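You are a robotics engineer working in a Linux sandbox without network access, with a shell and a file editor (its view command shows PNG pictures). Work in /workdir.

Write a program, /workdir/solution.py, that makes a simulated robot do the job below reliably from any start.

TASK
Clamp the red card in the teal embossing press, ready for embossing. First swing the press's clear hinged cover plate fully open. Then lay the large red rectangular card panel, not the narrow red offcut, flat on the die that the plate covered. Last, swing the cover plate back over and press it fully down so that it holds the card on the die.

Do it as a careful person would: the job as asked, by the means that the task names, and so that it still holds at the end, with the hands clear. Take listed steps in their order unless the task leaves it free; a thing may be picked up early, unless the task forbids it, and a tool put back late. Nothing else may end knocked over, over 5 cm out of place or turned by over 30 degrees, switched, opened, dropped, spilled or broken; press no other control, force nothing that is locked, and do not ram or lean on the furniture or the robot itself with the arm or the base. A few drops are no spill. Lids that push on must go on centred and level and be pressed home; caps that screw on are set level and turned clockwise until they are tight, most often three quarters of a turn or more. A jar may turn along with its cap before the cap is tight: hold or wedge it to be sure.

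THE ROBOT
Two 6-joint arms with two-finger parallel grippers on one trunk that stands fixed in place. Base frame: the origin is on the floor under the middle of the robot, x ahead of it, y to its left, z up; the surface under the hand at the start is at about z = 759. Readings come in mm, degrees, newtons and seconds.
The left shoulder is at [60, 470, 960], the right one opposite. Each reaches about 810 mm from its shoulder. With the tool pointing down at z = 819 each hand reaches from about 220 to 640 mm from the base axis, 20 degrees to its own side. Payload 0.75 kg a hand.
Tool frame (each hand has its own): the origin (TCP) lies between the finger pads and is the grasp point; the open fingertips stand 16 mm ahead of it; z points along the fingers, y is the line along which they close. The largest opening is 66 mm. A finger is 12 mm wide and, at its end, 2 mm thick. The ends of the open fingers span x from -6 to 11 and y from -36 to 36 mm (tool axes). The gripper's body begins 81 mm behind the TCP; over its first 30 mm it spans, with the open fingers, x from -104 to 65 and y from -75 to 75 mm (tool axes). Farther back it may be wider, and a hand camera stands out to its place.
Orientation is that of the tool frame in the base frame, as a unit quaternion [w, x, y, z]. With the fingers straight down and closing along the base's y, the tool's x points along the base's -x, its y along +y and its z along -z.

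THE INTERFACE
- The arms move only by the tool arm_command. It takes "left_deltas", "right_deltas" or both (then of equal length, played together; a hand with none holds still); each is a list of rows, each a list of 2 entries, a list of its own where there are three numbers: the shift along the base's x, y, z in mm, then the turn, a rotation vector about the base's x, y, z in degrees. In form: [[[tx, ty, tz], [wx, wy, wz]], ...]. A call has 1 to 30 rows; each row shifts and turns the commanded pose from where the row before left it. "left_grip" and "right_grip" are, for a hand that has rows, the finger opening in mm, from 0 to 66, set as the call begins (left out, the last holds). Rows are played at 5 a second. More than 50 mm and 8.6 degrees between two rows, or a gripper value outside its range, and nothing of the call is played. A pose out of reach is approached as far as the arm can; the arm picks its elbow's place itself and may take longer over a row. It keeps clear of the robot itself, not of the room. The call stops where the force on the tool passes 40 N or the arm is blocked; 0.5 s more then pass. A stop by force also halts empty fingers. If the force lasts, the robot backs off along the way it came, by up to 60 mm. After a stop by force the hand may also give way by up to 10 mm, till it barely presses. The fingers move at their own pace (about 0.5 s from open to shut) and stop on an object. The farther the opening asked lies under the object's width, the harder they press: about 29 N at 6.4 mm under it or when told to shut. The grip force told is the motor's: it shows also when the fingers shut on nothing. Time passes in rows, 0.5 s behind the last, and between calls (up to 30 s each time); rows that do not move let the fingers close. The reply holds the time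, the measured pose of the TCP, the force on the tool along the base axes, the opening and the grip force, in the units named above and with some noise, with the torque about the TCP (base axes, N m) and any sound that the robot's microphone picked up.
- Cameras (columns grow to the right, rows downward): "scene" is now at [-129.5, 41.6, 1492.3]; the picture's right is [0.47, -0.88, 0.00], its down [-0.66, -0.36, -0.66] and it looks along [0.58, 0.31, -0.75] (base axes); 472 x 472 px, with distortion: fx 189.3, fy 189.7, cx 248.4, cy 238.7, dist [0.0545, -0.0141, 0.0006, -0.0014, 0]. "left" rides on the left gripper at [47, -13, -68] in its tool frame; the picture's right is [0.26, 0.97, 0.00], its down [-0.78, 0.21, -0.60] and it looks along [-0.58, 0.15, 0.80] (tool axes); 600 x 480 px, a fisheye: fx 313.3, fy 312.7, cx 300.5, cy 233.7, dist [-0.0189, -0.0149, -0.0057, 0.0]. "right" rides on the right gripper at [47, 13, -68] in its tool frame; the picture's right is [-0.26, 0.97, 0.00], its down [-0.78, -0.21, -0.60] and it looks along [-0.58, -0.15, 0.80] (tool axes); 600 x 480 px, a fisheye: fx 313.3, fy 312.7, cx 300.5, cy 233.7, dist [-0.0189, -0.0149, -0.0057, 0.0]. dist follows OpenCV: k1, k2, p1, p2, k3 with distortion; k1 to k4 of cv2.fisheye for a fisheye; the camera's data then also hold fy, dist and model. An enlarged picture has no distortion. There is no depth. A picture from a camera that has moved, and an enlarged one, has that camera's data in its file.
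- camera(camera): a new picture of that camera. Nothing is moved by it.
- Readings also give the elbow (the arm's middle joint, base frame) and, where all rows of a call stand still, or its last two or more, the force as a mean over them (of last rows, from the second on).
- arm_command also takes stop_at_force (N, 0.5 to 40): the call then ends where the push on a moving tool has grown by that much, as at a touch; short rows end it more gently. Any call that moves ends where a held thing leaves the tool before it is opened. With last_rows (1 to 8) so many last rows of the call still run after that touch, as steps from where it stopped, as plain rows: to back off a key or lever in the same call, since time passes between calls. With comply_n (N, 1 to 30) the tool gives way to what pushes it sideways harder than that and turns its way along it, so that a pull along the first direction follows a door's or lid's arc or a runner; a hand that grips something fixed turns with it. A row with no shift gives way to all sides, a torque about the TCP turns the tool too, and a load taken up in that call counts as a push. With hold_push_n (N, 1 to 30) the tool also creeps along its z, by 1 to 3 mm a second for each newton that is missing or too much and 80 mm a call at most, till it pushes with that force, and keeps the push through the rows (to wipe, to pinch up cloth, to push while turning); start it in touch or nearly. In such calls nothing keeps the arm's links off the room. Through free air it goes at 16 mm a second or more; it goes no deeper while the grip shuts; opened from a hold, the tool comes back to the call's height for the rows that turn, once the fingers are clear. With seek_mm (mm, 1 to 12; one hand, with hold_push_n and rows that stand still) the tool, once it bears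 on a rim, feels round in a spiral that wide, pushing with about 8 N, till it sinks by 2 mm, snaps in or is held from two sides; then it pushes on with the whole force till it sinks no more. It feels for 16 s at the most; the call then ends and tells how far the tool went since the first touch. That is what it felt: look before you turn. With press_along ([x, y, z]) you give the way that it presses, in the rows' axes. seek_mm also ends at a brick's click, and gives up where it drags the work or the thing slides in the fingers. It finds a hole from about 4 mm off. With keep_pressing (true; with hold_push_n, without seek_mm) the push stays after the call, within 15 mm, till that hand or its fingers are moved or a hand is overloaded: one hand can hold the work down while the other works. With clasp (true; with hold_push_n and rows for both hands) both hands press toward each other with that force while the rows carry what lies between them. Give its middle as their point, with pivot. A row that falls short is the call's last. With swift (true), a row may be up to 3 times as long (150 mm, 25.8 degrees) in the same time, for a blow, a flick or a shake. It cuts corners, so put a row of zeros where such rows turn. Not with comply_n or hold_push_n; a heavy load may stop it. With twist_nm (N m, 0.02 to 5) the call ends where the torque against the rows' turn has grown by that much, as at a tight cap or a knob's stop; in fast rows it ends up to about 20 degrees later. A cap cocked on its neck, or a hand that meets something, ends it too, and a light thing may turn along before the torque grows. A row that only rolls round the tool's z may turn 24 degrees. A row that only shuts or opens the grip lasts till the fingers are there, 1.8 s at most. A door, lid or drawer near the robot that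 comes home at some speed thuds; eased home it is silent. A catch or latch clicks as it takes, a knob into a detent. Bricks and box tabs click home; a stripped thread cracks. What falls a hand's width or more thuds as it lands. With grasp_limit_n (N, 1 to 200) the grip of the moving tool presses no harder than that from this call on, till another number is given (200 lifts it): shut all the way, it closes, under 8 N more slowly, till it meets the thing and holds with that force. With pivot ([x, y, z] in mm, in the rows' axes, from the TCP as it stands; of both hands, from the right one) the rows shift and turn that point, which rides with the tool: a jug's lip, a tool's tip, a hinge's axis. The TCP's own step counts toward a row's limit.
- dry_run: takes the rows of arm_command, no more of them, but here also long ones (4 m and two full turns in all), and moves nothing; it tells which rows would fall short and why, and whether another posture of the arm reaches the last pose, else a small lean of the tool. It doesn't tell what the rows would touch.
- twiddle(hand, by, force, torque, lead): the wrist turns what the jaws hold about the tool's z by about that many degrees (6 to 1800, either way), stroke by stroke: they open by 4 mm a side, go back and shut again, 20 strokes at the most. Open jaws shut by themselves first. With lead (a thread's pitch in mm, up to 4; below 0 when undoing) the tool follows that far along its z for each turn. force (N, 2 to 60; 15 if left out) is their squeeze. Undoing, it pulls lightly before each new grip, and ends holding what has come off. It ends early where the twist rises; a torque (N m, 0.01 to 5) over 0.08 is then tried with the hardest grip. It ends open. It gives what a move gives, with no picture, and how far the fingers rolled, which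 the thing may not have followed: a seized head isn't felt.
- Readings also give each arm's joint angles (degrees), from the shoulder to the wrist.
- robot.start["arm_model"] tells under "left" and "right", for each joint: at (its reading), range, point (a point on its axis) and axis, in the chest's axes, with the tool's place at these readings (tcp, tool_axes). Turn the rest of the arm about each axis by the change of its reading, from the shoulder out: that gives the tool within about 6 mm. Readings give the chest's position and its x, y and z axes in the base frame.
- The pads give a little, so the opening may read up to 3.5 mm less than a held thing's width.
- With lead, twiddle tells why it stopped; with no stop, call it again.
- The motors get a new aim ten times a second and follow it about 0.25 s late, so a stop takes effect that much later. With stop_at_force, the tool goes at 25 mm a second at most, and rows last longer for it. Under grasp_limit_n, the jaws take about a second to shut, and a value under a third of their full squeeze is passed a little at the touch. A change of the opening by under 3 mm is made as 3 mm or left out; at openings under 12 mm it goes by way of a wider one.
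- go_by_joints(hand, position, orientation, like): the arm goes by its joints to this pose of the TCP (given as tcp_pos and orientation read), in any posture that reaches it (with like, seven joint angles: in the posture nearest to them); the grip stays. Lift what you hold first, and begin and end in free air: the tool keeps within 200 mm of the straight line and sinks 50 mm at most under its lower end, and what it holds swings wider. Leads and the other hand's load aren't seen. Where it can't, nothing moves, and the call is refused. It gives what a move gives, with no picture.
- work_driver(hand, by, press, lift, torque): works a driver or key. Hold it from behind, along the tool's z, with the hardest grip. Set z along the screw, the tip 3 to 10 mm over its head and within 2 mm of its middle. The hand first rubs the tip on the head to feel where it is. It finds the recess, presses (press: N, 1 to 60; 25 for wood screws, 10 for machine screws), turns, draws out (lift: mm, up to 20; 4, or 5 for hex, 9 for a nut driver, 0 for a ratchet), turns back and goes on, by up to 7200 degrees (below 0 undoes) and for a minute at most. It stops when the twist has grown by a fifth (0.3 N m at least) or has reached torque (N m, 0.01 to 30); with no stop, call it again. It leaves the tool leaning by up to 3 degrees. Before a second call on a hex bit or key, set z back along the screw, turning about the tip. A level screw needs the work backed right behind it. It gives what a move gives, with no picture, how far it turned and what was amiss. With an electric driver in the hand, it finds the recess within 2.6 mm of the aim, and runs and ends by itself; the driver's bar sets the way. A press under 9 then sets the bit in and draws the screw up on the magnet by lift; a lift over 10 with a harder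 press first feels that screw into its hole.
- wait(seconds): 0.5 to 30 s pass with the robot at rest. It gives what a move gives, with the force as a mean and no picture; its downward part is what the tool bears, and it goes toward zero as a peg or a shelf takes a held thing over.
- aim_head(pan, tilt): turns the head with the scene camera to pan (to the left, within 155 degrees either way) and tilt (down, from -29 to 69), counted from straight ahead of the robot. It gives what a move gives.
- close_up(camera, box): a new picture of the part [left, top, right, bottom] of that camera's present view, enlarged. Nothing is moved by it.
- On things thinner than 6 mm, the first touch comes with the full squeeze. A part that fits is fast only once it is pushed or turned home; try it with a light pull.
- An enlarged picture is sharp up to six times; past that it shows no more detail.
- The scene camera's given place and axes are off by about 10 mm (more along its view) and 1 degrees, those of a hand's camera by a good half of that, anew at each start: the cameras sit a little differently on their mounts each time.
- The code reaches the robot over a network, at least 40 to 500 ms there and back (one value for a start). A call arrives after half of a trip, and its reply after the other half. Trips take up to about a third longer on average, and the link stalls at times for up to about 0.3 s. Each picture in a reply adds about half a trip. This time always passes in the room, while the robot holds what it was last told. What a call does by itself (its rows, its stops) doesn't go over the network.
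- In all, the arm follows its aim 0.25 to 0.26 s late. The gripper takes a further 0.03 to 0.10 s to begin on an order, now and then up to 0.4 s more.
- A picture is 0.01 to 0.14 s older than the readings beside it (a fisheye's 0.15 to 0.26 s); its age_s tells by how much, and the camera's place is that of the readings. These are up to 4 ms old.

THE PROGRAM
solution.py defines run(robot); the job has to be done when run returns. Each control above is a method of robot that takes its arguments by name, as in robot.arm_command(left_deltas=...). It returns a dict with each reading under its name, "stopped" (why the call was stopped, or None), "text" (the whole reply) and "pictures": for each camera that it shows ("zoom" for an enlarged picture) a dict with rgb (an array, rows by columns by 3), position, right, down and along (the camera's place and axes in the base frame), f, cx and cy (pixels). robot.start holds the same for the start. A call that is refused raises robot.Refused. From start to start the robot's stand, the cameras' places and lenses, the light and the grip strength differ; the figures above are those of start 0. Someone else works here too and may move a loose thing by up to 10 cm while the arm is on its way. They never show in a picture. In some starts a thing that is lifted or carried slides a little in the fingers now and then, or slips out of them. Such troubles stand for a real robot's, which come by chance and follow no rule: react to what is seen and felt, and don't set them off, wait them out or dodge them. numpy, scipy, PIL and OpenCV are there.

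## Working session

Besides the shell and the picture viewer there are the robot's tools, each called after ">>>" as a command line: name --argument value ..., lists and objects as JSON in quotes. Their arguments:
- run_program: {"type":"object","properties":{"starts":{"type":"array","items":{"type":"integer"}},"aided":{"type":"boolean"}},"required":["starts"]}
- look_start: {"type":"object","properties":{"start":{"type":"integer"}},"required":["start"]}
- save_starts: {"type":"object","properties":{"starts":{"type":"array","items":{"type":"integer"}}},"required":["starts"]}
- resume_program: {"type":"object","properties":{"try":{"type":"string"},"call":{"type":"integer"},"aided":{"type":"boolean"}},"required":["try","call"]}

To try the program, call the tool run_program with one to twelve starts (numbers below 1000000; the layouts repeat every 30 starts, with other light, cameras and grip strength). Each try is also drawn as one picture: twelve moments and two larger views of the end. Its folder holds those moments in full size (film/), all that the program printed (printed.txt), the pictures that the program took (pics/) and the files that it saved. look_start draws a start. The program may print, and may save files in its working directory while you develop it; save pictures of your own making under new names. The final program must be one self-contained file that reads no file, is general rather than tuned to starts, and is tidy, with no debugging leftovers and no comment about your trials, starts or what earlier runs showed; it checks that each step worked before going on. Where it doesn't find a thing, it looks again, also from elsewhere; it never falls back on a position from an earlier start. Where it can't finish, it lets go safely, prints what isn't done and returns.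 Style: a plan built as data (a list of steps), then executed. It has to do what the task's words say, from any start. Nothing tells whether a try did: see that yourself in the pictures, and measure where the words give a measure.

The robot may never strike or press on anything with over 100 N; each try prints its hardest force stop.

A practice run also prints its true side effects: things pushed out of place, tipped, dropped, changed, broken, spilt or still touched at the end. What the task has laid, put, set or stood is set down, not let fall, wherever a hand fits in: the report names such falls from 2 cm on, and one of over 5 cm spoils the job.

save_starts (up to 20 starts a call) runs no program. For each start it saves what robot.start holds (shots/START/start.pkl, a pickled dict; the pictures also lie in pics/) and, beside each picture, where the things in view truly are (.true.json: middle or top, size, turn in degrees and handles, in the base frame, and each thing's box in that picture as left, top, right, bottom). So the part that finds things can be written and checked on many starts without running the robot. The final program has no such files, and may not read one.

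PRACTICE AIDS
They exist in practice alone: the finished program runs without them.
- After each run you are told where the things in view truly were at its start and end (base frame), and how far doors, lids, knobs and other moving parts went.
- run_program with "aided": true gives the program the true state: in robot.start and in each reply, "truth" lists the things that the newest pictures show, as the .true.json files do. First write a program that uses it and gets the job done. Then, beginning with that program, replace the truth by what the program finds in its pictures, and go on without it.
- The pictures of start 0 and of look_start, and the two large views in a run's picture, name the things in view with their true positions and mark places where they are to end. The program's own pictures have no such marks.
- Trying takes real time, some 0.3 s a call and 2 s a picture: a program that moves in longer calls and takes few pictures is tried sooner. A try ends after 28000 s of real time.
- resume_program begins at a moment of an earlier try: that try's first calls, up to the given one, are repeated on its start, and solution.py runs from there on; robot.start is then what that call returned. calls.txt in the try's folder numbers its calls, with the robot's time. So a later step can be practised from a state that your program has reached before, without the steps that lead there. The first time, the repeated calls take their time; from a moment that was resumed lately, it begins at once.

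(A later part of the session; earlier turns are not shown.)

```bash
cd /workdir && ls && wc -l src/*.py && cat src/a_geometry.py src/b_vision.py src/c_models.py
```

```text
ba.py
base.py
build.sh
dev.py
e0.py
e1.py
e2.py
e3.py
e4.py
e5.py
e6.py
fing.py
kin.py
lag.py
lg.sh
lib.py
mont.py
pics
pm.py
runs
shots
solution.py
src
start0
tab.py
viz.py
   66 src/a_geometry.py
  232 src/b_vision.py
   83 src/c_models.py
  168 src/d_robot.py
   85 src/e_find.py
  230 src/f_job.py
   48 src/z_dev.py
  912 total
import itertools
from dataclasses import dataclass
from functools import partial

import cv2
import numpy as np
from scipy.spatial.transform import Rotation


# ---------------------------------------------------------------- geometry (mm, degrees)

def vec(*values):
    return np.array(values, float)


def unit(v):
    v = np.asarray(v, float)
    return v / np.maximum(np.linalg.norm(v, axis=-1, keepdims=True), 1e-9)


def turn(rotvec):
    return Rotation.from_rotvec(np.radians(rotvec)).as_matrix()


def rotvec_of(matrix):
    return np.degrees(Rotation.from_matrix(matrix).as_rotvec())


@dataclass
class Pose:
    p: np.ndarray
    R: np.ndarray

    def __matmul__(self, other):
        return Pose(self.p + self.R @ other.p, self.R @ other.R)

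    def __call__(self, points):
        return np.asarray(points, float) @ self.R.T + self.p

    def inverse(self):
        return Pose(-self.R.T @ self.p, self.R.T)

    def shifted(self, shift):
        return Pose(self.p + shift, self.R)

    def turned(self, rotvec, pivot):
        rotation = turn(rotvec)
        return Pose(pivot + rotation @ (self.p - pivot), rotation @ self.R)

    @property
    def yaw(self):
        return np.degrees(np.arctan2(self.R[1, 0], self.R[0, 0]))

    @property
    def tilt(self):
        return np.degrees(np.arccos(np.clip(self.R[2, 2], -1, 1)))


def level_pose(position, yaw=0.0):
    return Pose(np.array(position, float), turn([0, 0, yaw]))


def hand_axes(yaw, pitch, roll):
    """Fingers pointing along yaw and pitch (down); with roll 0 they close sideways."""
    level = np.array([[0, 0, 1], [0, 1, 0], [-1, 0, 0]], float)
    return turn([0, 0, yaw]) @ turn([0, pitch, 0]) @ level @ turn([0, 0, roll])


# ---------------------------------------------------------------- pictures and outline fitting

DARK, LIGHT, RED, TEAL = range(4)


class View:
    """A picture with its camera; its colours are balanced so that the desk is white."""

    def __init__(self, picture):
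        u, _, vt = np.linalg.svd(np.column_stack([picture[k] for k in ("right", "down", "along")]))
        self.camera = Pose(np.array(picture["position"], float), u @ vt)
        self.focal = vec(picture["f"], picture.get("fy", picture["f"]))
        self.centre = vec(picture["cx"], picture["cy"])
        self.fisheye = picture.get("model") == "fisheye"
        self.dist = np.zeros(5)
        self.dist[:len(picture.get("dist", []))] = picture.get("dist", [])
        self.size = vec(*picture["rgb"].shape[1::-1])
        self.hidden = np.zeros(picture["rgb"].shape[:2], bool)
        rgb = picture["rgb"].astype(np.float32)
        lowest = rgb.min(axis=2)
        white = np.median(rgb[lowest >= np.percentile(lowest, 85)], axis=0)
        self.rgb = cv2.GaussianBlur(rgb / np.maximum(white, 1), (0, 0), 0.7)
        light, red = self.rgb.mean(axis=2), self.rgb[..., 0] - self.rgb[..., 1]
        self.layers = [-light, light, 1.5 * red, -2.5 * red]

    def red(self):
        return self.rgb[..., 0] > 1.5 * self.rgb[..., 1:].max(axis=2) + 0.03

    def teal(self):
        red, green, blue = self.rgb.transpose(2, 0, 1)
        return (np.minimum(green, blue) > 1.25 * red + 0.02) & (blue < 1.45 * green)

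    def hide(self, mask, margin):
        self.hidden |= cv2.dilate(mask.astype(np.uint8), np.ones((2 * margin + 1,) * 2, np.uint8)) > 0
        return self

    def project(self, points):
        x, y, z = self.camera.inverse()(np.atleast_2d(points)).T
        k = self.dist
        if self.fisheye:
            radius = np.maximum(np.hypot(x, y), 1e-9)
            a = np.minimum(np.arctan2(radius, z), 1.3)
            scale = a * (1 + k[0] * a ** 2 + k[1] * a ** 4 + k[2] * a ** 6 + k[3] * a ** 8) / radius
            x, y = x * scale, y * scale
        else:
            x, y = x / np.maximum(z, 1), y / np.maximum(z, 1)
            r2 = np.minimum(x * x + y * y, 3)
            scale = 1 + k[0] * r2 + k[1] * r2 ** 2 + k[4] * r2 ** 3
            x, y = (x * scale + 2 * k[2] * x * y + k[3] * (r2 + 2 * x * x),
                    y * scale + k[2] * (r2 + 2 * y * y) + 2 * k[3] * x * y)
        return np.column_stack([x, y]) * self.focal + self.centre

    def on_level(self, pixels, height):
        """The points at the given height that these pixels show."""
        pixels = np.asarray(pixels, float).reshape(-1, 1, 2)
        matrix = np.array([[self.focal[0], 0, self.centre[0]], [0, self.focal[1], self.centre[1]], [0, 0, 1]])
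        if self.fisheye:
            flat = cv2.fisheye.undistortPoints(pixels, matrix, self.dist[:4])
        else:
            flat = cv2.undistortPoints(pixels, matrix, self.dist)
        rays = np.column_stack([flat.reshape(-1, 2), np.ones(len(pixels))]) @ self.camera.R.T
        return self.camera.p + rays * ((height - self.camera.p[2]) / rays[:, 2:])

    def shows(self, points):
        pixels = self.project(points)
        inside = np.all((pixels > 5) & (pixels < self.size - 6), axis=1)
        if self.fisheye:
            inside &= np.linalg.norm(pixels - self.centre, axis=1) < 290
        columns, rows = np.clip(pixels, 0, self.size - 1).astype(int).T
        return inside & ~self.hidden[rows, columns]

    def values(self, layer, pixels):
        grid = pixels.reshape(len(pixels), -1, 2).astype(np.float32)
        found = cv2.remap(self.layers[layer], grid, None, cv2.INTER_LINEAR, borderMode=cv2.BORDER_REPLICATE)
        return found.reshape(pixels.shape[:-1])


@dataclass
class Outline:
    """Points on a thing's edges: the edge's direction, its inner side and what that side looks like."""
    points: np.ndarray
    along: np.ndarray
    inward: np.ndarray
    layer: np.ndarray

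    def __getitem__(self, keep):
        return Outline(self.points[keep], self.along[keep], self.inward[keep], self.layer[keep])

    def __add__(self, other):
        return Outline(*(np.concatenate([a, b]) for a, b in zip(vars(self).values(), vars(other).values())))

    def __len__(self):
        return len(self.points)


def joined(outlines):
    return sum(outlines[1:], outlines[0])


def edge(start, end, inward, layer, step=3.0):
    start, end = np.array(start, float), np.array(end, float)
    count = max(2, int(np.linalg.norm(end - start) / step))
    points = start + np.outer((np.arange(count) + 0.5) / count, end - start)
    return Outline(points, np.tile(unit(end - start), (count, 1)), np.tile(unit(inward), (count, 1)),
                   np.full(count, layer))


def rectangle(half_x, half_y, height, layer, step=3.0):
    corners = [vec(sx * half_x, sy * half_y, height) for sx, sy in ((-1, -1), (1, -1), (1, 1), (-1, 1))]
    return joined([edge(a, b, np.cross([0, 0, 1], b - a), layer, step)
                   for a, b in zip(corners, corners[1:] + corners[:1])])


def box_silhouette(box, eye, layer, step=3.0, radius=0.0):
    """The edges that bound a box, rounded by radius, as seen from eye."""
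    low, high = np.array(box[0], float) + radius, np.array(box[1], float) - radius
    edges = []
    for axis, side_a, side_b in itertools.product(range(3), (-1, 1), (-1, 1)):
        a, b = (axis + 1) % 3, (axis + 2) % 3
        start = low.copy()
        start[a], start[b] = (high if side_a > 0 else low)[a], (high if side_b > 0 else low)[b]
        if (side_a * (eye[a] - start[a]) > 0) == (side_b * (eye[b] - start[b]) > 0):
            continue
        end = start.copy()
        end[axis] = high[axis]
        inward = unit(np.cross(end - start, eye - start))
        inward *= np.sign(inward @ ((low + high) / 2 - start))
        edges.append(edge(start - radius * inward, end - radius * inward, inward, layer, step))
    return joined(edges)


def behind_box(points, eye, box):
    """Which points the box hides from eye."""
    rays = points - eye
    rays[np.abs(rays) < 1e-6] = 1e-6
    first, second = (np.array(box[0]) - eye) / rays, (np.array(box[1]) - eye) / rays
    enter, leave = np.minimum(first, second).max(axis=1), np.maximum(first, second).min(axis=1)
    return (enter < leave) & (enter < 1) & (leave > 0)


def in_picture(view, outline, pose):
    """The outline's pixels, and there the picture's directions along it and into the thing."""
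    pixels = view.project(pose(outline.points))
    along = unit(view.project(pose(outline.points + outline.along)) - pixels)
    across = along[:, ::-1] * [1, -1]
    inward = view.project(pose(outline.points + outline.inward)) - pixels
    return pixels, along, across * np.where(np.sum(across * inward, axis=1) < 0, -1, 1)[:, None]


def find_edges(view, outline, pose, reach):
    """For each outline point the nearest clear edge across it: its pixel, normal and contrast."""
    pixels, along, across = in_picture(view, outline, pose)
    steps = np.arange(-reach - 1.5, reach + 1.6, 0.5)
    grid = (pixels[:, None, None] + across[:, None, None] * steps[None, :, None, None]
            + along[:, None, None] * vec(-2, -1, 0, 1, 2)[None, None, :, None])
    profile = np.zeros(grid.shape[:2])
    for layer in np.unique(outline.layer):
        rows = outline.layer == layer
        profile[rows] = view.values(layer, grid[rows]).mean(axis=2)
    rise, steps = profile[:, 4:] - profile[:, :-4], steps[2:-2]
    middle = rise[:, 1:-1]
    peaks = np.where((middle >= rise[:, :-2]) & (middle >= rise[:, 2:]), middle, 0)
    best = np.argmax(peaks * np.exp(-0.5 * (steps[1:-1] / reach) ** 2), axis=1)
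    rows = np.arange(len(best))
    before, top, after = (rise[rows, best + i] for i in range(3))
    offset = steps[best + 1] + np.clip(0.25 * (before - after) / np.minimum(before - 2 * top + after, -1e-6), -.5, .5)
    return pixels + across * offset[:, None], across, peaks[rows, best]


def coarse_matches(view, outline, poses, reach):
    """The outline's pixels in each pose, shifted to where they match best; the best match comes first."""
    pixels, _, across = in_picture(view, outline, poses[0])
    shifts = np.array(list(itertools.product(np.arange(-reach, reach + 1, 3), repeat=2)), int)
    width, height = view.size.astype(int)
    slopes = np.zeros((len(view.layers), height, width, 2), np.float32)
    for layer in np.unique(outline.layer):
        slopes[layer] = np.dstack(np.gradient(cv2.GaussianBlur(view.layers[layer], (0, 0), 2.0))[::-1])
    matches = []
    for pose in poses:
        shape = view.project(pose(outline.points))
        shape += pixels.mean(axis=0) - shape.mean(axis=0)
        at = np.clip(np.rint(shape).astype(int) + shifts[:, None], 0, [width - 1, height - 1])
        rise = np.einsum("spi,pi->sp", slopes[outline.layer, at[..., 1], at[..., 0]], across)
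        scores = np.tanh(rise / 0.02).mean(axis=1) - 0.02 * np.sum(shifts ** 2, axis=1) / reach ** 2
        matches.append((scores.max(), shape + shifts[scores.argmax()]))
    return [shape for _, shape in sorted(matches, key=lambda match: -match[0])]


def fit(view, outline_from, guess, pivot, spread, search=0):
    """Fits a thing's outline to a picture; returns its pose and the share of the outline that matches.

    outline_from gives the outline as seen from a place in the thing's frame. spread holds how far
    the guess may be off: shifts along, and turns about, the base's axes through pivot. search is
    how many pixels from the guess the thing is looked for.
    """
    def posed(x):
        return guess.turned(x[3:] * spread[3:], pivot).shifted(x[:3] * spread[:3])

    def visible(x):
        outline = outline_from(posed(x).inverse()(view.camera.p))
        return outline[view.shows(posed(x)(outline.points))]

    def solve(x, outline, pixels, normals, weights, slack):
        def misfit(y):
            return np.sum((view.project(posed(y)(outline.points)) - pixels) * normals, axis=1)
        for _ in range(4):
            miss = misfit(x)
            slope = np.column_stack([(misfit(x + 1e-3 * e) - miss) / 1e-3 for e in np.eye(6)])
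            w = weights / (1 + (miss / slack) ** 2) ** 2
            x = x - np.linalg.solve(slope.T @ (slope * w[:, None]) + np.eye(6), slope.T @ (w * miss) + x)
        return x, misfit(x)

    def refined(x):
        for reach in (8, 6, 5, 4, 3, 3):
            outline = visible(x)
            if len(outline) < 20:
                return guess, 0.0
            pixels, normals, contrast = find_edges(view, outline, posed(x), reach)
            x, miss = solve(x, outline, pixels, normals, np.clip(contrast / 0.1, 0, 1) ** 2, reach / 2)
        return posed(x), float(np.mean((np.abs(miss) < 1.5) & (contrast > 0.015)))

    spread, beginnings = np.array(spread, float), [np.zeros(6)]
    sparse = visible(beginnings[0])
    if search and len(sparse) >= 20:
        sparse = sparse[::1 + len(sparse) // 150]
        poses = [guess] + [posed(x) for x in np.random.default_rng(0).normal(size=(60, 6))]
        normals = in_picture(view, sparse, guess)[2]
        beginnings += [solve(beginnings[0], sparse, pixels, normals, np.full(len(sparse), 0.1), 1e3)[0]
                       for pixels in coarse_matches(view, sparse, poses, search)[:6]]
    return max(map(refined, beginnings), key=lambda found: found[1])


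# ---------------------------------------------------------------- shapes of the things

DESK_Z = 759.0
DIE_HEIGHT = 40.0                       # above the desk

# The press, from the middle of the die's top: x toward the rollers, y away from the hinge.
DIE_HALF = vec(72, 56)
BASE = ((-103, -91, -35), (353, 91, -13.7))
BED = ((-95.6, -66, -10.7), (95.6, 66, -3))
HOUSING = ((78, -98, -40), (175, 98, 73))
RACK = ((-137, 65, -15), (120, 75, -4))
TAB = ((-106.2, 20.3, 0.8), (-86.7, 60.2, 4.6))
PLATE = ((-88, -64, 0), (88, 64, 3))
HINGE = vec(0, -64, 3)
OPEN_ANGLE = 108.0

CARD_HALF = vec(66.5, 51)
TIP_X, TIP_Z = 3.2, 16.0                # middle of a fingertip in the tool frame


def cover_at(angle):
    """The cover's pose in the press's frame."""
    return level_pose([0, 0, 0]).turned([angle, 0, 0], HINGE)


def grown(box, margin):
    return vec(*box[0]) - margin, vec(*box[1]) + margin


def moved(outline, pose):
    return Outline(pose(outline.points), outline.along @ pose.R.T, outline.inward @ pose.R.T, outline.layer)


def tab_outline(eye, angle):
    cover = cover_at(angle)
    return moved(box_silhouette(TAB, cover.inverse()(eye), DARK, 1.5, radius=0.5), cover)


def press_outline(eye, angle):
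    """The press's plain edges with the cover at about this angle; with the tab's where the cover is at rest."""
    base = box_silhouette(BASE, eye, TEAL, 4, radius=6)
    base = base[(base.points[:, 0] < 70) & ~behind_box(base.points, eye, grown(BED, 3))]
    ends = box_silhouette(BED, eye, RED, 3, radius=1) + rectangle(80, 63, -0.5, DARK, 4)
    outline = base + ends[np.abs(ends.along[:, 1]) > 0.5] + rectangle(*DIE_HALF, 0, LIGHT, 4)
    at_rest, local = angle in (0, OPEN_ANGLE), cover_at(angle).inverse()
    for part in (TAB, PLATE) if angle else (TAB,):
        outline = outline[~behind_box(local(outline.points), local(eye), grown(part, 1.5 if at_rest else 5))]
    if at_rest:
        outline += tab_outline(eye, angle)
    return outline[~behind_box(outline.points, eye, HOUSING) & ~behind_box(outline.points, eye, RACK)]


def card_outline(eye):
    return rectangle(*CARD_HALF, 0, RED, 3)


def finger_lines(opening, side):
    """A fingertip's corners, and the directions in which the finger's edges run back from them."""
    y = side * opening / 2
    return ((vec(-1.7, y, TIP_Z), vec(-0.36, side * 0.1, -1)),
            (vec(8.1, y + side * 2.1, TIP_Z), vec(0.2, side * 0.42, -1)))


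def finger_outline(eye, opening):
    edges = []
    for side in (-1, 1):
        (inner, back), (outer, flank) = finger_lines(opening, side)
        edges += [edge(inner + [1.2, 0, 0], inner + [8.6, 0, 0], [0, 0, -1], DARK, 0.8),
                  edge(inner + 2 * back, inner + 50 * back, [1, side, 0], DARK, 2),
                  edge(outer + 2 * flank, outer + 28 * flank, [-1, 0, -1], DARK, 1.5)]
    return joined(edges)


def finger_mask(view, tool, opening):
    """The part of a hand's picture that its fingers fill."""
    mask = np.zeros(view.rgb.shape[:2], np.uint8)
    for side in (-1, 1):
        points = [corner + length * direction * [1, spread, 1] for corner, direction in finger_lines(opening, side)
                  for length in range(0, 76, 5) for spread in (1, 1.8)]
        cv2.fillConvexPoly(mask, cv2.convexHull(np.rint(view.project(tool(points))).astype(np.int32)), 1)
    return mask
```

```bash
cd /workdir && cat src/d_robot.py src/e_find.py
```

```text
# ---------------------------------------------------------------- the robot

class Trouble(Exception):
    """A step did not go as it should."""


class Hand:
    """One arm. Poses are true ones: the motors' readings, corrected by what the hand's camera last saw."""

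    STILL = [[0, 0, 0], [0, 0, 0]]

    def __init__(self, robot, side):
        self.robot, self.side = robot, side
        self.model = robot.start["arm_model"][side]
        self.chest = Pose(vec(*robot.start["chest position"]), np.array(robot.start["chest axes"], float).T)
        self.mount = level_pose([0, 0, 0])          # the tool as the camera sees it, from the tool as read
        self.shift_error, self.turn_error = np.zeros(3), np.eye(3)
        self.way = np.zeros(7)                      # in which direction each joint last went
        self.take(robot.start)

    def take(self, reply):
        w, x, y, z = reply[f"{self.side}_orientation"]
        self.read = Pose(vec(*reply[f"{self.side}_tcp_pos"]), Rotation.from_quat([x, y, z, w]).as_matrix())
        self.joints = vec(*reply[f"{self.side}_joint angles"])
        self.force = vec(*reply[f"{self.side}_wrist_force"])
        self.opening = reply[f"{self.side}_opening"]
        return reply

    @property
    def pose(self):
        return Pose(self.read.p + self.shift_error, self.turn_error @ self.read.R)

    def as_read(self, pose):
        return Pose(pose.p - self.shift_error, self.turn_error.T @ pose.R)

    def correct(self, true_pose):
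        self.shift_error, self.turn_error = true_pose.p - self.read.p, true_pose.R @ self.read.R.T

    def jacobian(self, joints):
        """How the tool shifts and turns for one degree of each joint."""
        link, lines = self.chest, []
        for at, point, axis, angle in zip(self.model["at"], self.model["point"], self.model["axis"], joints):
            lines.append((link(point), link.R @ axis))
            link = link @ level_pose([0, 0, 0]).turned(vec(*axis) * (angle - at), vec(*point))
        tcp = link(self.model["tcp"])
        return np.array([[*np.radians(np.cross(axis, tcp - point)), *axis] for point, axis in lines]).T

    def slack(self):
        """How many degrees each joint's aim travels before the joint turns back; the shoulder's grows with reach."""
        reach = np.linalg.norm((self.read.p - self.chest(self.model["point"][1]))[:2])
        return vec(0.3, 0.0037 * reach, 0, 0.8, 0.3, 0.5, 0.35)

    def rows_through(self, poses, step, degrees):
        """Rows through the poses, with a row that takes up the slack wherever joints turn back."""
        rows, last, joints = [], self.read, self.joints
        for pose in map(self.as_read, poses):
            leg = np.concatenate([pose.p - last.p, rotvec_of(pose.R @ last.R.T)])
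            count = int(np.ceil(max(np.linalg.norm(leg[:3]) / step, np.linalg.norm(leg[3:]) / degrees, 1e-6)))
            for _ in range(count):
                jacobian = self.jacobian(joints)
                travel = np.linalg.lstsq(jacobian, leg, rcond=1e-4)[0]
                way = np.where(np.abs(travel) > 0.15, np.sign(travel), self.way)
                if np.any(way != self.way):
                    rows.append(jacobian @ (self.slack() * (way - self.way) / 2))
                rows.append(leg / count)
                joints, self.way = joints + travel / count, way
            last = pose
        return [row.reshape(2, 3).tolist() for row in rows]

    def play(self, rows, grip=None, **options):
        if grip is not None:
            options[f"{self.side}_grip"] = float(grip)
        for first in range(0, len(rows), 30):
            reply = self.take(self.robot.arm_command(**{f"{self.side}_deltas": rows[first:first + 30]}, **options))
            if reply["stopped"]:
                raise Trouble(f"the {self.side} hand was stopped: {reply['stopped']}")

    def move(self, *poses, step=30.0, degrees=7.0, rest=1, **options):
        self.play(self.rows_through(poses, step, degrees) + [self.STILL] * rest, **options)

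    def swing(self, pose, joints):
        """Goes to the pose in the posture that is nearest to these joint angles."""
        pose, before = self.as_read(pose), self.joints
        x, y, z, w = Rotation.from_matrix(pose.R).as_quat().tolist()
        reply = self.take(self.robot.go_by_joints(hand=self.side, position=pose.p.tolist(),
                                                  orientation=[w, x, y, z], like=list(joints)))
        self.way = np.clip(self.joints - before, -1, 1)
        if reply["stopped"]:
            raise Trouble(f"the {self.side} hand was stopped: {reply['stopped']}")

    def grip(self, opening):
        self.move(rest=3, grip=opening)

    def off(self, goal):
        return np.linalg.norm(self.pose.p - goal.p), np.linalg.norm(rotvec_of(self.pose.R @ goal.R.T))

    def settle(self, goal, within=1.5, tries=6, **options):
        """Goes to the goal and takes up what the soft joints leave over."""
        for _ in range(tries):
            if max(self.off(goal)) < within:
                return
            self.move(goal, **options)
        if max(self.off(goal)) > within + 5:
            raise Trouble(f"the {self.side} hand does not get to its place")

    def picture(self):
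        """A picture from the hand, with the camera where it is believed to be truly."""
        self.move()
        view = View(self.robot.camera(camera=self.side)["pictures"][self.side])
        view.camera = self.pose @ self.mount.inverse() @ self.read.inverse() @ view.camera
        return view

    def look(self):
        view = self.picture()
        return view.hide(finger_mask(view, self.pose, self.opening), 6)

    def calibrate_camera(self):
        """Finds from the fingers in the picture how the camera sits on its mount."""
        view = self.picture()
        seen, match = fit(view, partial(finger_outline, opening=self.opening), self.pose, view.camera.p,
                          (5, 5, 5, 0.6, 0.6, 0.6), search=60)
        if match > 0.92:
            self.mount = self.mount @ self.pose.inverse() @ seen
        return match > 0.92

    def locate(self, view, outline_from, thing, spread, search):
        """Corrects the hand's pose by a thing whose pose is known; tells whether the thing was seen."""
        seen, match = fit(view, outline_from, thing, self.pose.p, spread, search)
        if match > 0.7:
            self.correct(thing @ seen.inverse() @ self.pose)
        return match > 0.7


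class Head:
    """The scene camera. Its pose is corrected by the press, which stands level on the desk."""

    def __init__(self, robot):
        self.robot = robot
        self.correction = level_pose([0, 0, 0])
        self.aimed = self.whole = None

    def aim(self, pan, tilt):
        if (pan, tilt) != self.aimed:
            self.robot.aim_head(pan=pan, tilt=tilt)
            self.aimed = pan, tilt

    def corrected(self, picture):
        view = View(picture)
        view.camera = self.correction @ view.camera
        return view

    def look(self):
        self.whole = self.corrected(self.robot.camera(camera="scene")["pictures"]["scene"])
        return self.whole

    def correct(self, correction):
        self.correction = correction @ self.correction
        self.whole.camera = correction @ self.whole.camera

    def zoom(self, points):
        """An enlarged picture that shows all these points."""
        pixels = self.whole.project(points)
        half = np.clip(np.ptp(pixels, axis=0).max() / 2 + 4, self.whole.size[0] / 12, self.whole.size.min() / 2)
        middle = np.clip((pixels.min(axis=0) + pixels.max(axis=0)) / 2, half, self.whole.size - half)
        box = [int(v) for v in (*(middle - half), *(middle + half))]
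        return self.corrected(self.robot.close_up(camera="scene", box=box)["pictures"]["zoom"])


# ---------------------------------------------------------------- finding the press and the card

def corners_of(box):
    return np.array(list(itertools.product(*zip(*box))), float)


def blobs(mask, least):
    """The pixels of each patch of the mask, the largest first."""
    count, labels, stats, _ = cv2.connectedComponentsWithStats(mask.astype(np.uint8))
    order = sorted(range(1, count), key=lambda i: -stats[i, cv2.CC_STAT_AREA])
    return [np.argwhere(labels == i)[:, ::-1] for i in order if stats[i, cv2.CC_STAT_AREA] >= least]


def bounding_rectangle(points):
    """The long and the short side of the least rectangle round the points, and the long side's yaw."""
    _, sides, yaw = cv2.minAreaRect(points[:, :2].astype(np.float32))
    return max(sides), min(sides), (yaw + 90 * (sides[0] < sides[1]) + 90) % 180 - 90


def rough_press(view):
    """The press's pose from the near end of the picture's largest teal patch, or None."""
    teal = cv2.morphologyEx(view.teal().astype(np.uint8), cv2.MORPH_OPEN, np.ones((2, 2)))
    patches = blobs(cv2.morphologyEx(teal, cv2.MORPH_CLOSE, np.ones((11, 11))), 300)
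    if not patches:
        return None
    points = view.on_level(patches[0], DESK_Z + 20)
    pose = level_pose([0, 0, DESK_Z + DIE_HEIGHT], bounding_rectangle(points)[2])
    ahead, aside, _ = pose.inverse()(points).T
    middle = np.mean(np.percentile(aside[ahead < ahead.min() + 80], [1, 99]))
    return Pose(pose([ahead.min() - BASE[0][0], middle, 0]), pose.R)


def cover_angle(view, press):
    """The cover's angle from where its dark tab is seen, or None."""
    def score(angle):
        outline = tab_outline(press.inverse()(view.camera.p), angle)
        pixels, _, across = in_picture(view, outline, press)
        contrast = view.values(DARK, pixels + 1.5 * across) - view.values(DARK, pixels - 1.5 * across)
        return np.mean(np.tanh(contrast / 0.1))

    angle = max(np.arange(-2, OPEN_ANGLE + 4, 0.5), key=score)
    return float(angle) if score(angle) > 0.4 else None


def find_press(head, angle, last):
    """The press's pose and its cover's angle, or None; the head's camera is corrected by the press."""
    rough = rough_press(head.look())
    for guess in filter(None, (last, rough)):
        view = head.zoom(guess(corners_of(((-125, -115, -40), (100, 105, 10)))).tolist()
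                         + guess(cover_at(OPEN_ANGLE)(corners_of(grown(TAB, 10)))).tolist())
        seen, match = fit(view.hide(view.red(), 2), partial(press_outline, angle=angle), guess, guess.p,
                          (20, 20, 15, 1, 1, 5), search=60)
        if match > 0.65:
            press = level_pose(view.on_level(view.project(seen.p), DESK_Z + DIE_HEIGHT)[0], seen.yaw)
            head.correct(press @ seen.inverse())
            return press, cover_angle(view, seen)
    return None


def rough_cards(view):
    """Poses of the red patches that have the card's shape and, at a height near the desk's, its size."""
    for pixels in blobs(view.red(), 150):
        length, width, yaw = bounding_rectangle(view.on_level(pixels, DESK_Z))
        eye = view.camera.p[2]
        height = eye - (eye - DESK_Z) * np.sqrt(4 * CARD_HALF.prod() / (length * width))
        if 1.1 < length / width < 1.55 and -50 < height - DESK_Z < 220:
            middle = view.on_level(pixels, height).mean(axis=0)
            if 200 < middle[0] < 580 and abs(middle[1]) < 620:
                yield level_pose(middle, yaw)


def card_corners(card, margin=0):
    return card(corners_of(grown(((*-CARD_HALF, 0), (*CARD_HALF, 0)), vec(margin, margin, 0))))


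def find_card(head):
    """The pose of the card where it lies level, or None."""
    for guess in rough_cards(head.look()):
        view = head.zoom(card_corners(guess, 30))
        card, match = fit(view, card_outline, guess, guess.p, (40, 40, 40, 0.3, 0.3, 5), search=20)
        if match > 0.85:
            return level_pose(card.p, card.yaw)
    return None
```

```bash
cd /workdir && cat src/f_job.py src/z_dev.py e0.py build.sh lg.sh dev.py
```

```text
# ---------------------------------------------------------------- poses of the hands

HEAD_AIMS = ((15, 52), (0, 55), (30, 50), (15, 40))
PARK = {"left": Pose(vec(300, 560, 1050), hand_axes(80, 90, 0)),
        "right": Pose(vec(300, -380, 1020), hand_axes(0, 90, 0))}
READY = {"left": Pose(vec(310, 480, 1020), hand_axes(-62, 10, -90)),
         "right": Pose(vec(280, -260, 1020), hand_axes(20, 30, 135))}
READY_JOINTS = {"left": (-40, -10, 0, 150, -90, -90, 100), "right": (75, -10, 0, 140, 80, -60, 100)}

# How far a pose may be off in a fit: mm along, and degrees about, the base's axes.
FAR_OFF, OFF, NEARLY = (14, 14, 14, 3, 3, 3), (6, 6, 6, 2, 2, 2), (3, 3, 3, 1, 1, 1)

CAGE = 26.0                             # the opening that holds the tab loosely
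PINCH = vec(-47, 33, 0)                 # where the fingertips meet on the card
FAR_CORNER = vec(CARD_HALF[0], -CARD_HALF[1], 0)


def lower_tip_at(point, axes, opening, side):
    """The tool's pose that puts the tip of the finger on this side at the point."""
    return Pose(point - axes @ vec(TIP_X, side * opening / 2, TIP_Z), axes)


def tab_hold(angle):
    """The right hand, in the press's frame, with the tab between its fingers.

    Near the bed only the lower fingertip fits under the tab's corner, and the hand comes from above
    and from the side to clear the desk and the robot. Higher up it goes deeper and lines up with the hinge.
    """
    tip = vec(np.interp(angle, (6, 12, 28), (-101.2, -99, -86)), np.interp(angle, (12, 40), (27.3, 36)),
              np.interp(angle, (12, 25, 60, 108), (-6, -12, -12, -9)))
    ahead = hand_axes(np.interp(angle, (10, 40, 70), (45, 15, 0)), np.interp(angle, (30, 90), (30, 20)), 0)[:, 2]
    sideways = unit(np.cross(cover_at(min(angle, 100)).R[:, 2], ahead))
    axes = np.column_stack([sideways, np.cross(ahead, sideways), ahead])
    return lower_tip_at(cover_at(angle)(tip), axes, CAGE, -1)


def backed(pose, distance, up=0.0):
    """The pose drawn back, level, from where the fingers point, and raised."""
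    return pose.shifted(-distance * unit(pose.R[:, 2] * [1, 1, 0]) + [0, 0, up])


def tipped_card(height):
    """The card, in the press's frame, tipped so that the hand clears the desk; its far corner is at this height."""
    return level_pose([0, 0, 0]).turned(16 * vec(0.8, 0.6, 0), FAR_CORNER).shifted([0, 0, height])


# ---------------------------------------------------------------- the job

class Job:
    def __init__(self, robot):
        self.robot = robot
        self.left, self.right, self.head = Hand(robot, "left"), Hand(robot, "right"), Head(robot)
        self.press = None               # the press's pose
        self.angle = 0.0                # its cover's angle as last seen
        self.held = None                # the card's pose in the left hand's frame

    # ---- looking

    def search(self, finder, what):
        """Looks with the head, turning it until the thing is found."""
        for pan, tilt in HEAD_AIMS:
            self.head.aim(pan, tilt)
            found = finder(self.head)
            if found is not None:
                return found
        raise Trouble(f"{what} is not to be seen")

    def see_press(self, expected):
        self.press, self.angle = self.search(partial(find_press, angle=expected, last=self.press), "the press")
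        if self.angle is None:
            raise Trouble("the cover's tab is not to be seen")

    def locate_by_press(self, hand, angle, spread, search):
        view = hand.look()
        return hand.locate(view.hide(view.red(), 3), partial(press_outline, angle=angle), self.press, spread, search)

    def see_held_card(self):
        """Measures from the head where the card sits in the hand."""
        guess = self.left.pose @ self.held
        view = self.head.zoom(card_corners(guess, 35))
        seen, match = fit(view, card_outline, guess, guess.p, (8, 8, 1.5, 1, 1, 6), search=30)
        if match < 0.75:
            raise Trouble("the card is not in the hand")
        self.held = self.left.pose.inverse() @ seen

    def card_on_press(self):
        """The pose, in the press's frame, of the card where it lies flat on the die, or None."""
        view = self.head.zoom(card_corners(self.press, 50))
        seen, match = fit(view, card_outline, self.press, self.press.p, (15, 15, 0.1, 0.1, 0.1, 8), search=48)
        return self.press.inverse() @ seen if match > 0.8 else None

    # ---- checks

    def knows_press(self):
        self.see_press(0)
        return True

    def cover_is_open(self):
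        self.see_press(OPEN_ANGLE)
        return self.angle > OPEN_ANGLE - 3

    def cover_is_shut(self):
        self.see_press(0)
        return self.angle < 3

    def card_is_held(self):
        self.see_held_card()
        return True

    def card_is_on_die(self):
        card = self.card_on_press()
        return card is not None and np.all(np.abs(card_corners(card)[:, :2]) < DIE_HALF + 0.5)

    def card_is_clamped(self):
        return self.cover_is_shut() and self.card_is_on_die()

    # ---- actions

    def get_ready(self):
        for hand in (self.right, self.left):
            for yaw in (0, -30, 30, -60):
                hand.move(PARK[hand.side].turned([0, 0, yaw], PARK[hand.side].p), grip=66)
                if hand.calibrate_camera():
                    break
            hand.swing(READY[hand.side], READY_JOINTS[hand.side])

    def reach_tab(self, angle):
        hand, hold = self.right, self.press @ tab_hold(angle)
        if angle < 45:
            way = ((40, 100, FAR_OFF, 66), (34, 45, OFF, 30), (24, 14, OFF, 15), (13, 0, NEARLY, 15))
        else:
            way = ((50, 70, FAR_OFF, 66), (45, 20, OFF, 30), (32, 0, NEARLY, 15))
        for distance, up, spread, search in way:
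            hand.settle(backed(hold, distance, up), within=1.5 + up / 6, grip=CAGE if angle < 45 and up < 20 else 60)
            if not self.locate_by_press(hand, angle, spread, search):
                raise Trouble("the right hand does not see the press")
        hand.settle(hold, step=5, within=1.5 if angle < 45 else 3)
        hand.grip(CAGE)

    def swing_cover(self, angles, looks=()):
        for angle in angles:
            self.right.move(self.press @ tab_hold(angle), step=6)
            if angle in looks:
                self.locate_by_press(self.right, angle, NEARLY, 15)

    def open_cover(self):
        self.reach_tab(0)
        self.swing_cover((6, 12, *range(20, 109, 8), 112))
        self.right.move(backed(self.right.pose, 45), grip=40, step=10)
        self.right.move(backed(self.right.pose, 0, 70), READY["right"])

    def take_card(self):
        hand, card = self.left, self.search(find_card, "the card")
        axes = hand_axes(np.clip(-62 - card.yaw, -75, -50), 0, -90)
        pinch = lower_tip_at(PINCH, axes, 0, 1)
        for distance, up, spread, search in ((20, 100, FAR_OFF, 66), (35, 45, OFF, 30), (35, 32, NEARLY, 15)):
            hand.settle(backed(card @ pinch, distance, up), within=up / 8, grip=44)
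            if not hand.locate(hand.look(), card_outline, card, spread, search):
                raise Trouble("the left hand does not see the card")
        hand.settle(backed(card @ pinch, 30), within=2.5)
        if not hand.locate(hand.look(), card_outline, card, (0.5, 0.5, 4, 1, 1, 0.5), 0):
            raise Trouble("the card is no longer in its place")
        hand.settle(card @ pinch, step=8)
        hand.grip(0)
        hand.move(backed(card @ pinch, 0, 30), step=10)
        guess = hand.pose @ pinch.inverse()
        seen, match = fit(hand.look(), card_outline, guess, hand.pose.p, (1, 1, 4, 4, 4, 1), 15)
        self.held = hand.pose.inverse() @ (seen if match > 0.7 else guess)

    def lay_card(self):
        hand = self.left

        def holding(height):
            return self.press @ tipped_card(height) @ self.held.inverse()

        hand.move(holding(60).shifted([0, 120, 10]), holding(50))
        for height, spread, search in ((50, OFF, 40), (15, NEARLY, 15), (2, NEARLY, 0)):
            hand.settle(holding(height), within=1.5 + height / 6, step=10)
            self.locate_by_press(hand, OPEN_ANGLE, spread, search)
            self.see_held_card()
        hand.settle(holding(0), within=2)
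        tip = self.held.inverse()([TIP_X, 0, TIP_Z]) * [1, 1, 0]
        yaw = np.degrees(np.arctan2(*(self.press.R.T @ hand.pose.R)[1::-1, 2]))
        hand.grip(20)
        for distance, up, pitch in ((1, 12, 25), (4, 5, 33), (14, 5, 33), (34, 5, 33)):
            lowered = lower_tip_at(tip, hand_axes(yaw + (pitch - 16) / 2.5, pitch, -90), 20, 1)
            hand.move(self.press @ backed(lowered, distance, up), step=5)
        hand.move(backed(hand.pose, 30, 100), READY["left"])

    def close_cover(self):
        self.reach_tab(OPEN_ANGLE)
        self.swing_cover((*range(100, 19, -8), 12, 6, 2, 0), looks=(52, 28))
        self.right.move(backed(self.right.pose, 20), step=5)
        self.right.move(backed(self.right.pose, 10, 30))

    def press_cover(self):
        hand = self.right
        self.locate_by_press(hand, 0, OFF, 30)
        on_plate = self.press @ lower_tip_at(vec(-70, 36, PLATE[1][2] + 2), hand_axes(45, 38, 90), 0, -1)
        hand.move(backed(on_plate, 0, 25), grip=0)
        hand.settle(backed(on_plate, 0, 2), within=2.5, step=8)
        hand.move(rest=15, hold_push_n=15, press_along=[0, 0, -1])
        hand.move(backed(on_plate, 0, 50), step=10)
        hand.move(backed(hand.pose, 30, 80), READY["right"])


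@dataclass
class Step:
    name: str
    act: object
    check: object


PLAN = [
    Step("find the press", Job.get_ready, Job.knows_press),
    Step("swing the cover plate open", Job.open_cover, Job.cover_is_open),
    Step("take the card", Job.take_card, Job.card_is_held),
    Step("lay the card on the die", Job.lay_card, Job.card_is_on_die),
    Step("swing the cover plate back", Job.close_cover, lambda job: True),
    Step("press the cover plate down", Job.press_cover, Job.card_is_clamped),
]


def run(robot):
    job = Job(robot)
    for step in PLAN:
        step.act(job)
        print(step.name, step.check(job), job.angle)


# ---- development only
import pickle, time
LOG = []
import builtins
def log(*a):
    with open('log.txt', 'a') as fh: builtins.print(*a, file=fh)
def print(*a): log(*a); builtins.print(*a)
np.set_printoptions(precision=1, suppress=True, linewidth=200)
class Spy:
    def __init__(s, robot): s._r = robot; s.start = robot.start; s.Refused = robot.Refused; s.n = 0; s.truth = {}; pickle.dump((0, 'start', {}, {k: v for k, v in robot.start.items() if k != 'pictures'}), open('calls.pkl', 'wb'))
    def __getattr__(s, name):
        f = getattr(s._r, name)
        def g(**kw):
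            r = f(**kw); s.n += 1
            with open('calls.pkl', 'ab') as fh: pickle.dump((s.n, name, kw, {k: v for k, v in r.items() if k != 'pictures'}), fh)
            if 'truth' in r:
                T = r['truth']; T = T.get('things', T) if isinstance(T, dict) else T
                for t in T: s.truth[t['name']] = t
            if name in ('arm_command', 'go_by_joints'):
                for side in ('left', 'right'):
                    if side + '_deltas' in kw or kw.get('hand') == side:
                        d = np.array(kw.get(side + '_deltas', [[[0, 0, 0]] * 2])).sum(0)
                        log(f'  #{s.n} t{r["time_s"]} {side[0]} d', np.round(d[0], 1), 'p', r[side + '_tcp_pos'], 'F', r[side + '_wrist_force'], 'op', r[side + '_opening'], 'q', np.round(r[side + '_joint angles']).astype(int)[[0,1,3,4,5,6]], r['stopped'] or '', [l for l in r['text'].split('\n') if 'sound' in l or 'short' in l or 'heard' in l or 'click' in l or 'thud' in l or 'slip' in l] or '')
            elif name in ('camera', 'close_up') and 'truth' in r:
                c = s.truth.get('press cover plate', {}); k = s.truth.get('card panel', {}); b = s.truth.get('press bed', {})
                log(f'  #{s.n} {name} {kw["camera"]} cover', c.get('now'), 'bed', b.get('now'), 'card', k.get('centre'), k.get('yaw'), k.get('tilt'))
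            return r
        return g
_fit = fit
def fit(view, outline_from, guess, pivot, spread, search=0.0):
    t = time.process_time(); P, q = _fit(view, outline_from, guess, pivot, spread, search)
    log('    fit%02d' % (len(LOG) + 1), getattr(outline_from, 'func', outline_from).__name__, '%.2f' % q, 'shift', np.round(P(guess.inverse()(pivot)) - pivot, 1), 'turn', np.round(rotvec_of(P.R @ guess.R.T), 1), 'at', np.round(P.p, 1), '%.1fs' % (time.process_time() - t))
    ol = outline_from(P.inverse()(view.camera.p)); ol = ol[view.shows(P(ol.points))]
    a = (255 * np.clip(view.rgb / 1.15, 0, 1) ** .7).astype(np.uint8)
    if len(ol):
        px, n, c = find_edges(view, ol, P, 3); u0 = view.project(P(ol.points))
        for u, k in zip(u0, (np.linalg.norm(px - u0, axis=1) < 1.5) & (c > .015)): cv2.circle(a, tuple(np.rint(u).astype(int).tolist()), 1, (255, 255, 0) if k else (255, 0, 255), -1)
    pickle.dump(dict(rgb=view.rgb.astype(np.float16), cam=(view.camera.p, view.camera.R), v={k: getattr(view, k) for k in ('focal', 'centre', 'fisheye', 'dist', 'size', 'hidden')}, fn=getattr(outline_from, 'func', outline_from).__name__, kw=getattr(outline_from, 'keywords', {}), guess=(guess.p, guess.R), pivot=pivot, spread=spread, search=search, got=(P.p, P.R, q)), open('fit%02d.pkl' % (len(LOG) + 1), 'wb'))
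    LOG.append(0); cv2.imwrite('fit%02d.jpg' % len(LOG), a[..., ::-1])
    return P, q

_move = Hand.move
def _mv(self, *poses, **kw):
    _move(self, *poses, **kw)
    if poses: log('      miss', self.pose.p - poses[-1].p, rotvec_of(self.pose.R @ poses[-1].R.T))
Hand.move = _mv
_run = run
def run(robot): _run(Spy(robot))
cat src/[a-y]_*.py src/z_dev.py $1 > solution.py
sed -n "${2:-1},${3:-999}p" runs/$1/log.txt | grep -v "d \[0 0 0\]" | grep -v " camera " | sed 's/ op [0-9.]* q/ q/; s/  */ /g' | awk '/^ miss/{printf "%s",$0;next}{printf "\n%s",$0}' | cut -c1-${4:-190}; echo
exec(open('src/a_geometry.py').read());exec(open('src/b_vision.py').read())
import pickle,viz,json,glob
from mont import mont
np.set_printoptions(precision=2,suppress=True,linewidth=150)
I=Pose(np.zeros(3),np.eye(3))
def overlay(rgb,v,ol,P,s=1,gam=.7):
    a=cv2.resize((255*(rgb/255.)**gam).astype(np.uint8),None,fx=s,fy=s,interpolation=cv2.INTER_CUBIC)
    ol=ol[v.shows(P(ol.points))]
    if len(ol)==0: return a
    px,n,c=find_edges(v,ol,P,3);u0=v.project(P(ol.points));ok=(np.linalg.norm(px-u0,axis=1)<1.5)&(c>.015)
    for u,k in zip(u0,ok): cv2.circle(a,tuple(np.rint((u+.5)*s-.5).astype(int)),1,(255,255,0) if k else (255,0,255),-1)
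    return a
def refine(make,S0,items,its=3,prior=2.0):
    """items: (view,pose); make(S,eye,ref)->outline with counts fixed by ref"""
    names=list(S0);S=np.array([S0[k] for k in names],float);Sp=S.copy()
    for it in range(its):
        obs=[]
        for v,P in items:
            eye=P.inverse()(v.camera.p);ol,keep=make(dict(zip(names,S)),eye)
            J=[]
            for e in np.eye(len(S)):
                o2=make(dict(zip(names,S+1e-7*e)),eye)[0]
                J.append((o2.points-ol.points)/1e-7 if len(o2)==len(ol) else 0*ol.points)
            keep&=v.shows(P(ol.points));J=np.stack(J,-1)[keep];ol=ol[keep]
            px,n,c=find_edges(v,ol,P,5 if it<its-2 else 3);obs.append((ol,J,px,n,np.clip(c/.1,0,1)))
        ns=len(S);H=np.zeros((ns+6*len(items),)*2);g=np.zeros(len(H));ms=[]
        for i,((v,P),(ol,J,px,n,w)) in enumerate(zip(items,obs)):
            f=lambda x,ds:np.sum((v.project(P.turned(x[3:],P.p).shifted(x[:3])(ol.points+J@ds))-px)*n,1)
            m=f(np.zeros(6),np.zeros(ns));A=np.column_stack([(f(np.zeros(6),1e-3*e)-m)/1e-3 for e in np.eye(ns)]+[(f(1e-3*e,np.zeros(ns))-m)/1e-3 for e in np.eye(6)])
            W=w**2/(1+(m/2)**2)**2;ix=np.r_[np.arange(ns),ns+6*i+np.arange(6)];H[np.ix_(ix,ix)]+=A.T@(A*W[:,None]);g[ix]+=A.T@(W*m);ms.append(np.median(abs(m)))
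        H[np.arange(ns),np.arange(ns)]+=1/prior**2;g[:ns]+=(S-Sp)/prior**2;H+=np.eye(len(H))*1e-3
        d=-np.linalg.solve(H,g);S=S+d[:ns]
        items=[(v,P.turned(x[3:],P.p).shifted(x[:3])) for (v,P),x in zip(items,d[ns:].reshape(-1,6))]
    print(np.round(ms,2));return {k:round(float(s),2) for k,s in zip(names,S)},items
exec(open('src/c_models.py').read());exec(open('src/e_find.py').read())
from PIL import Image
def loadpic(f):
    p=json.load(open(f.replace('.png','.json')));p['rgb']=np.array(Image.open(f).convert('RGB'));return p
```

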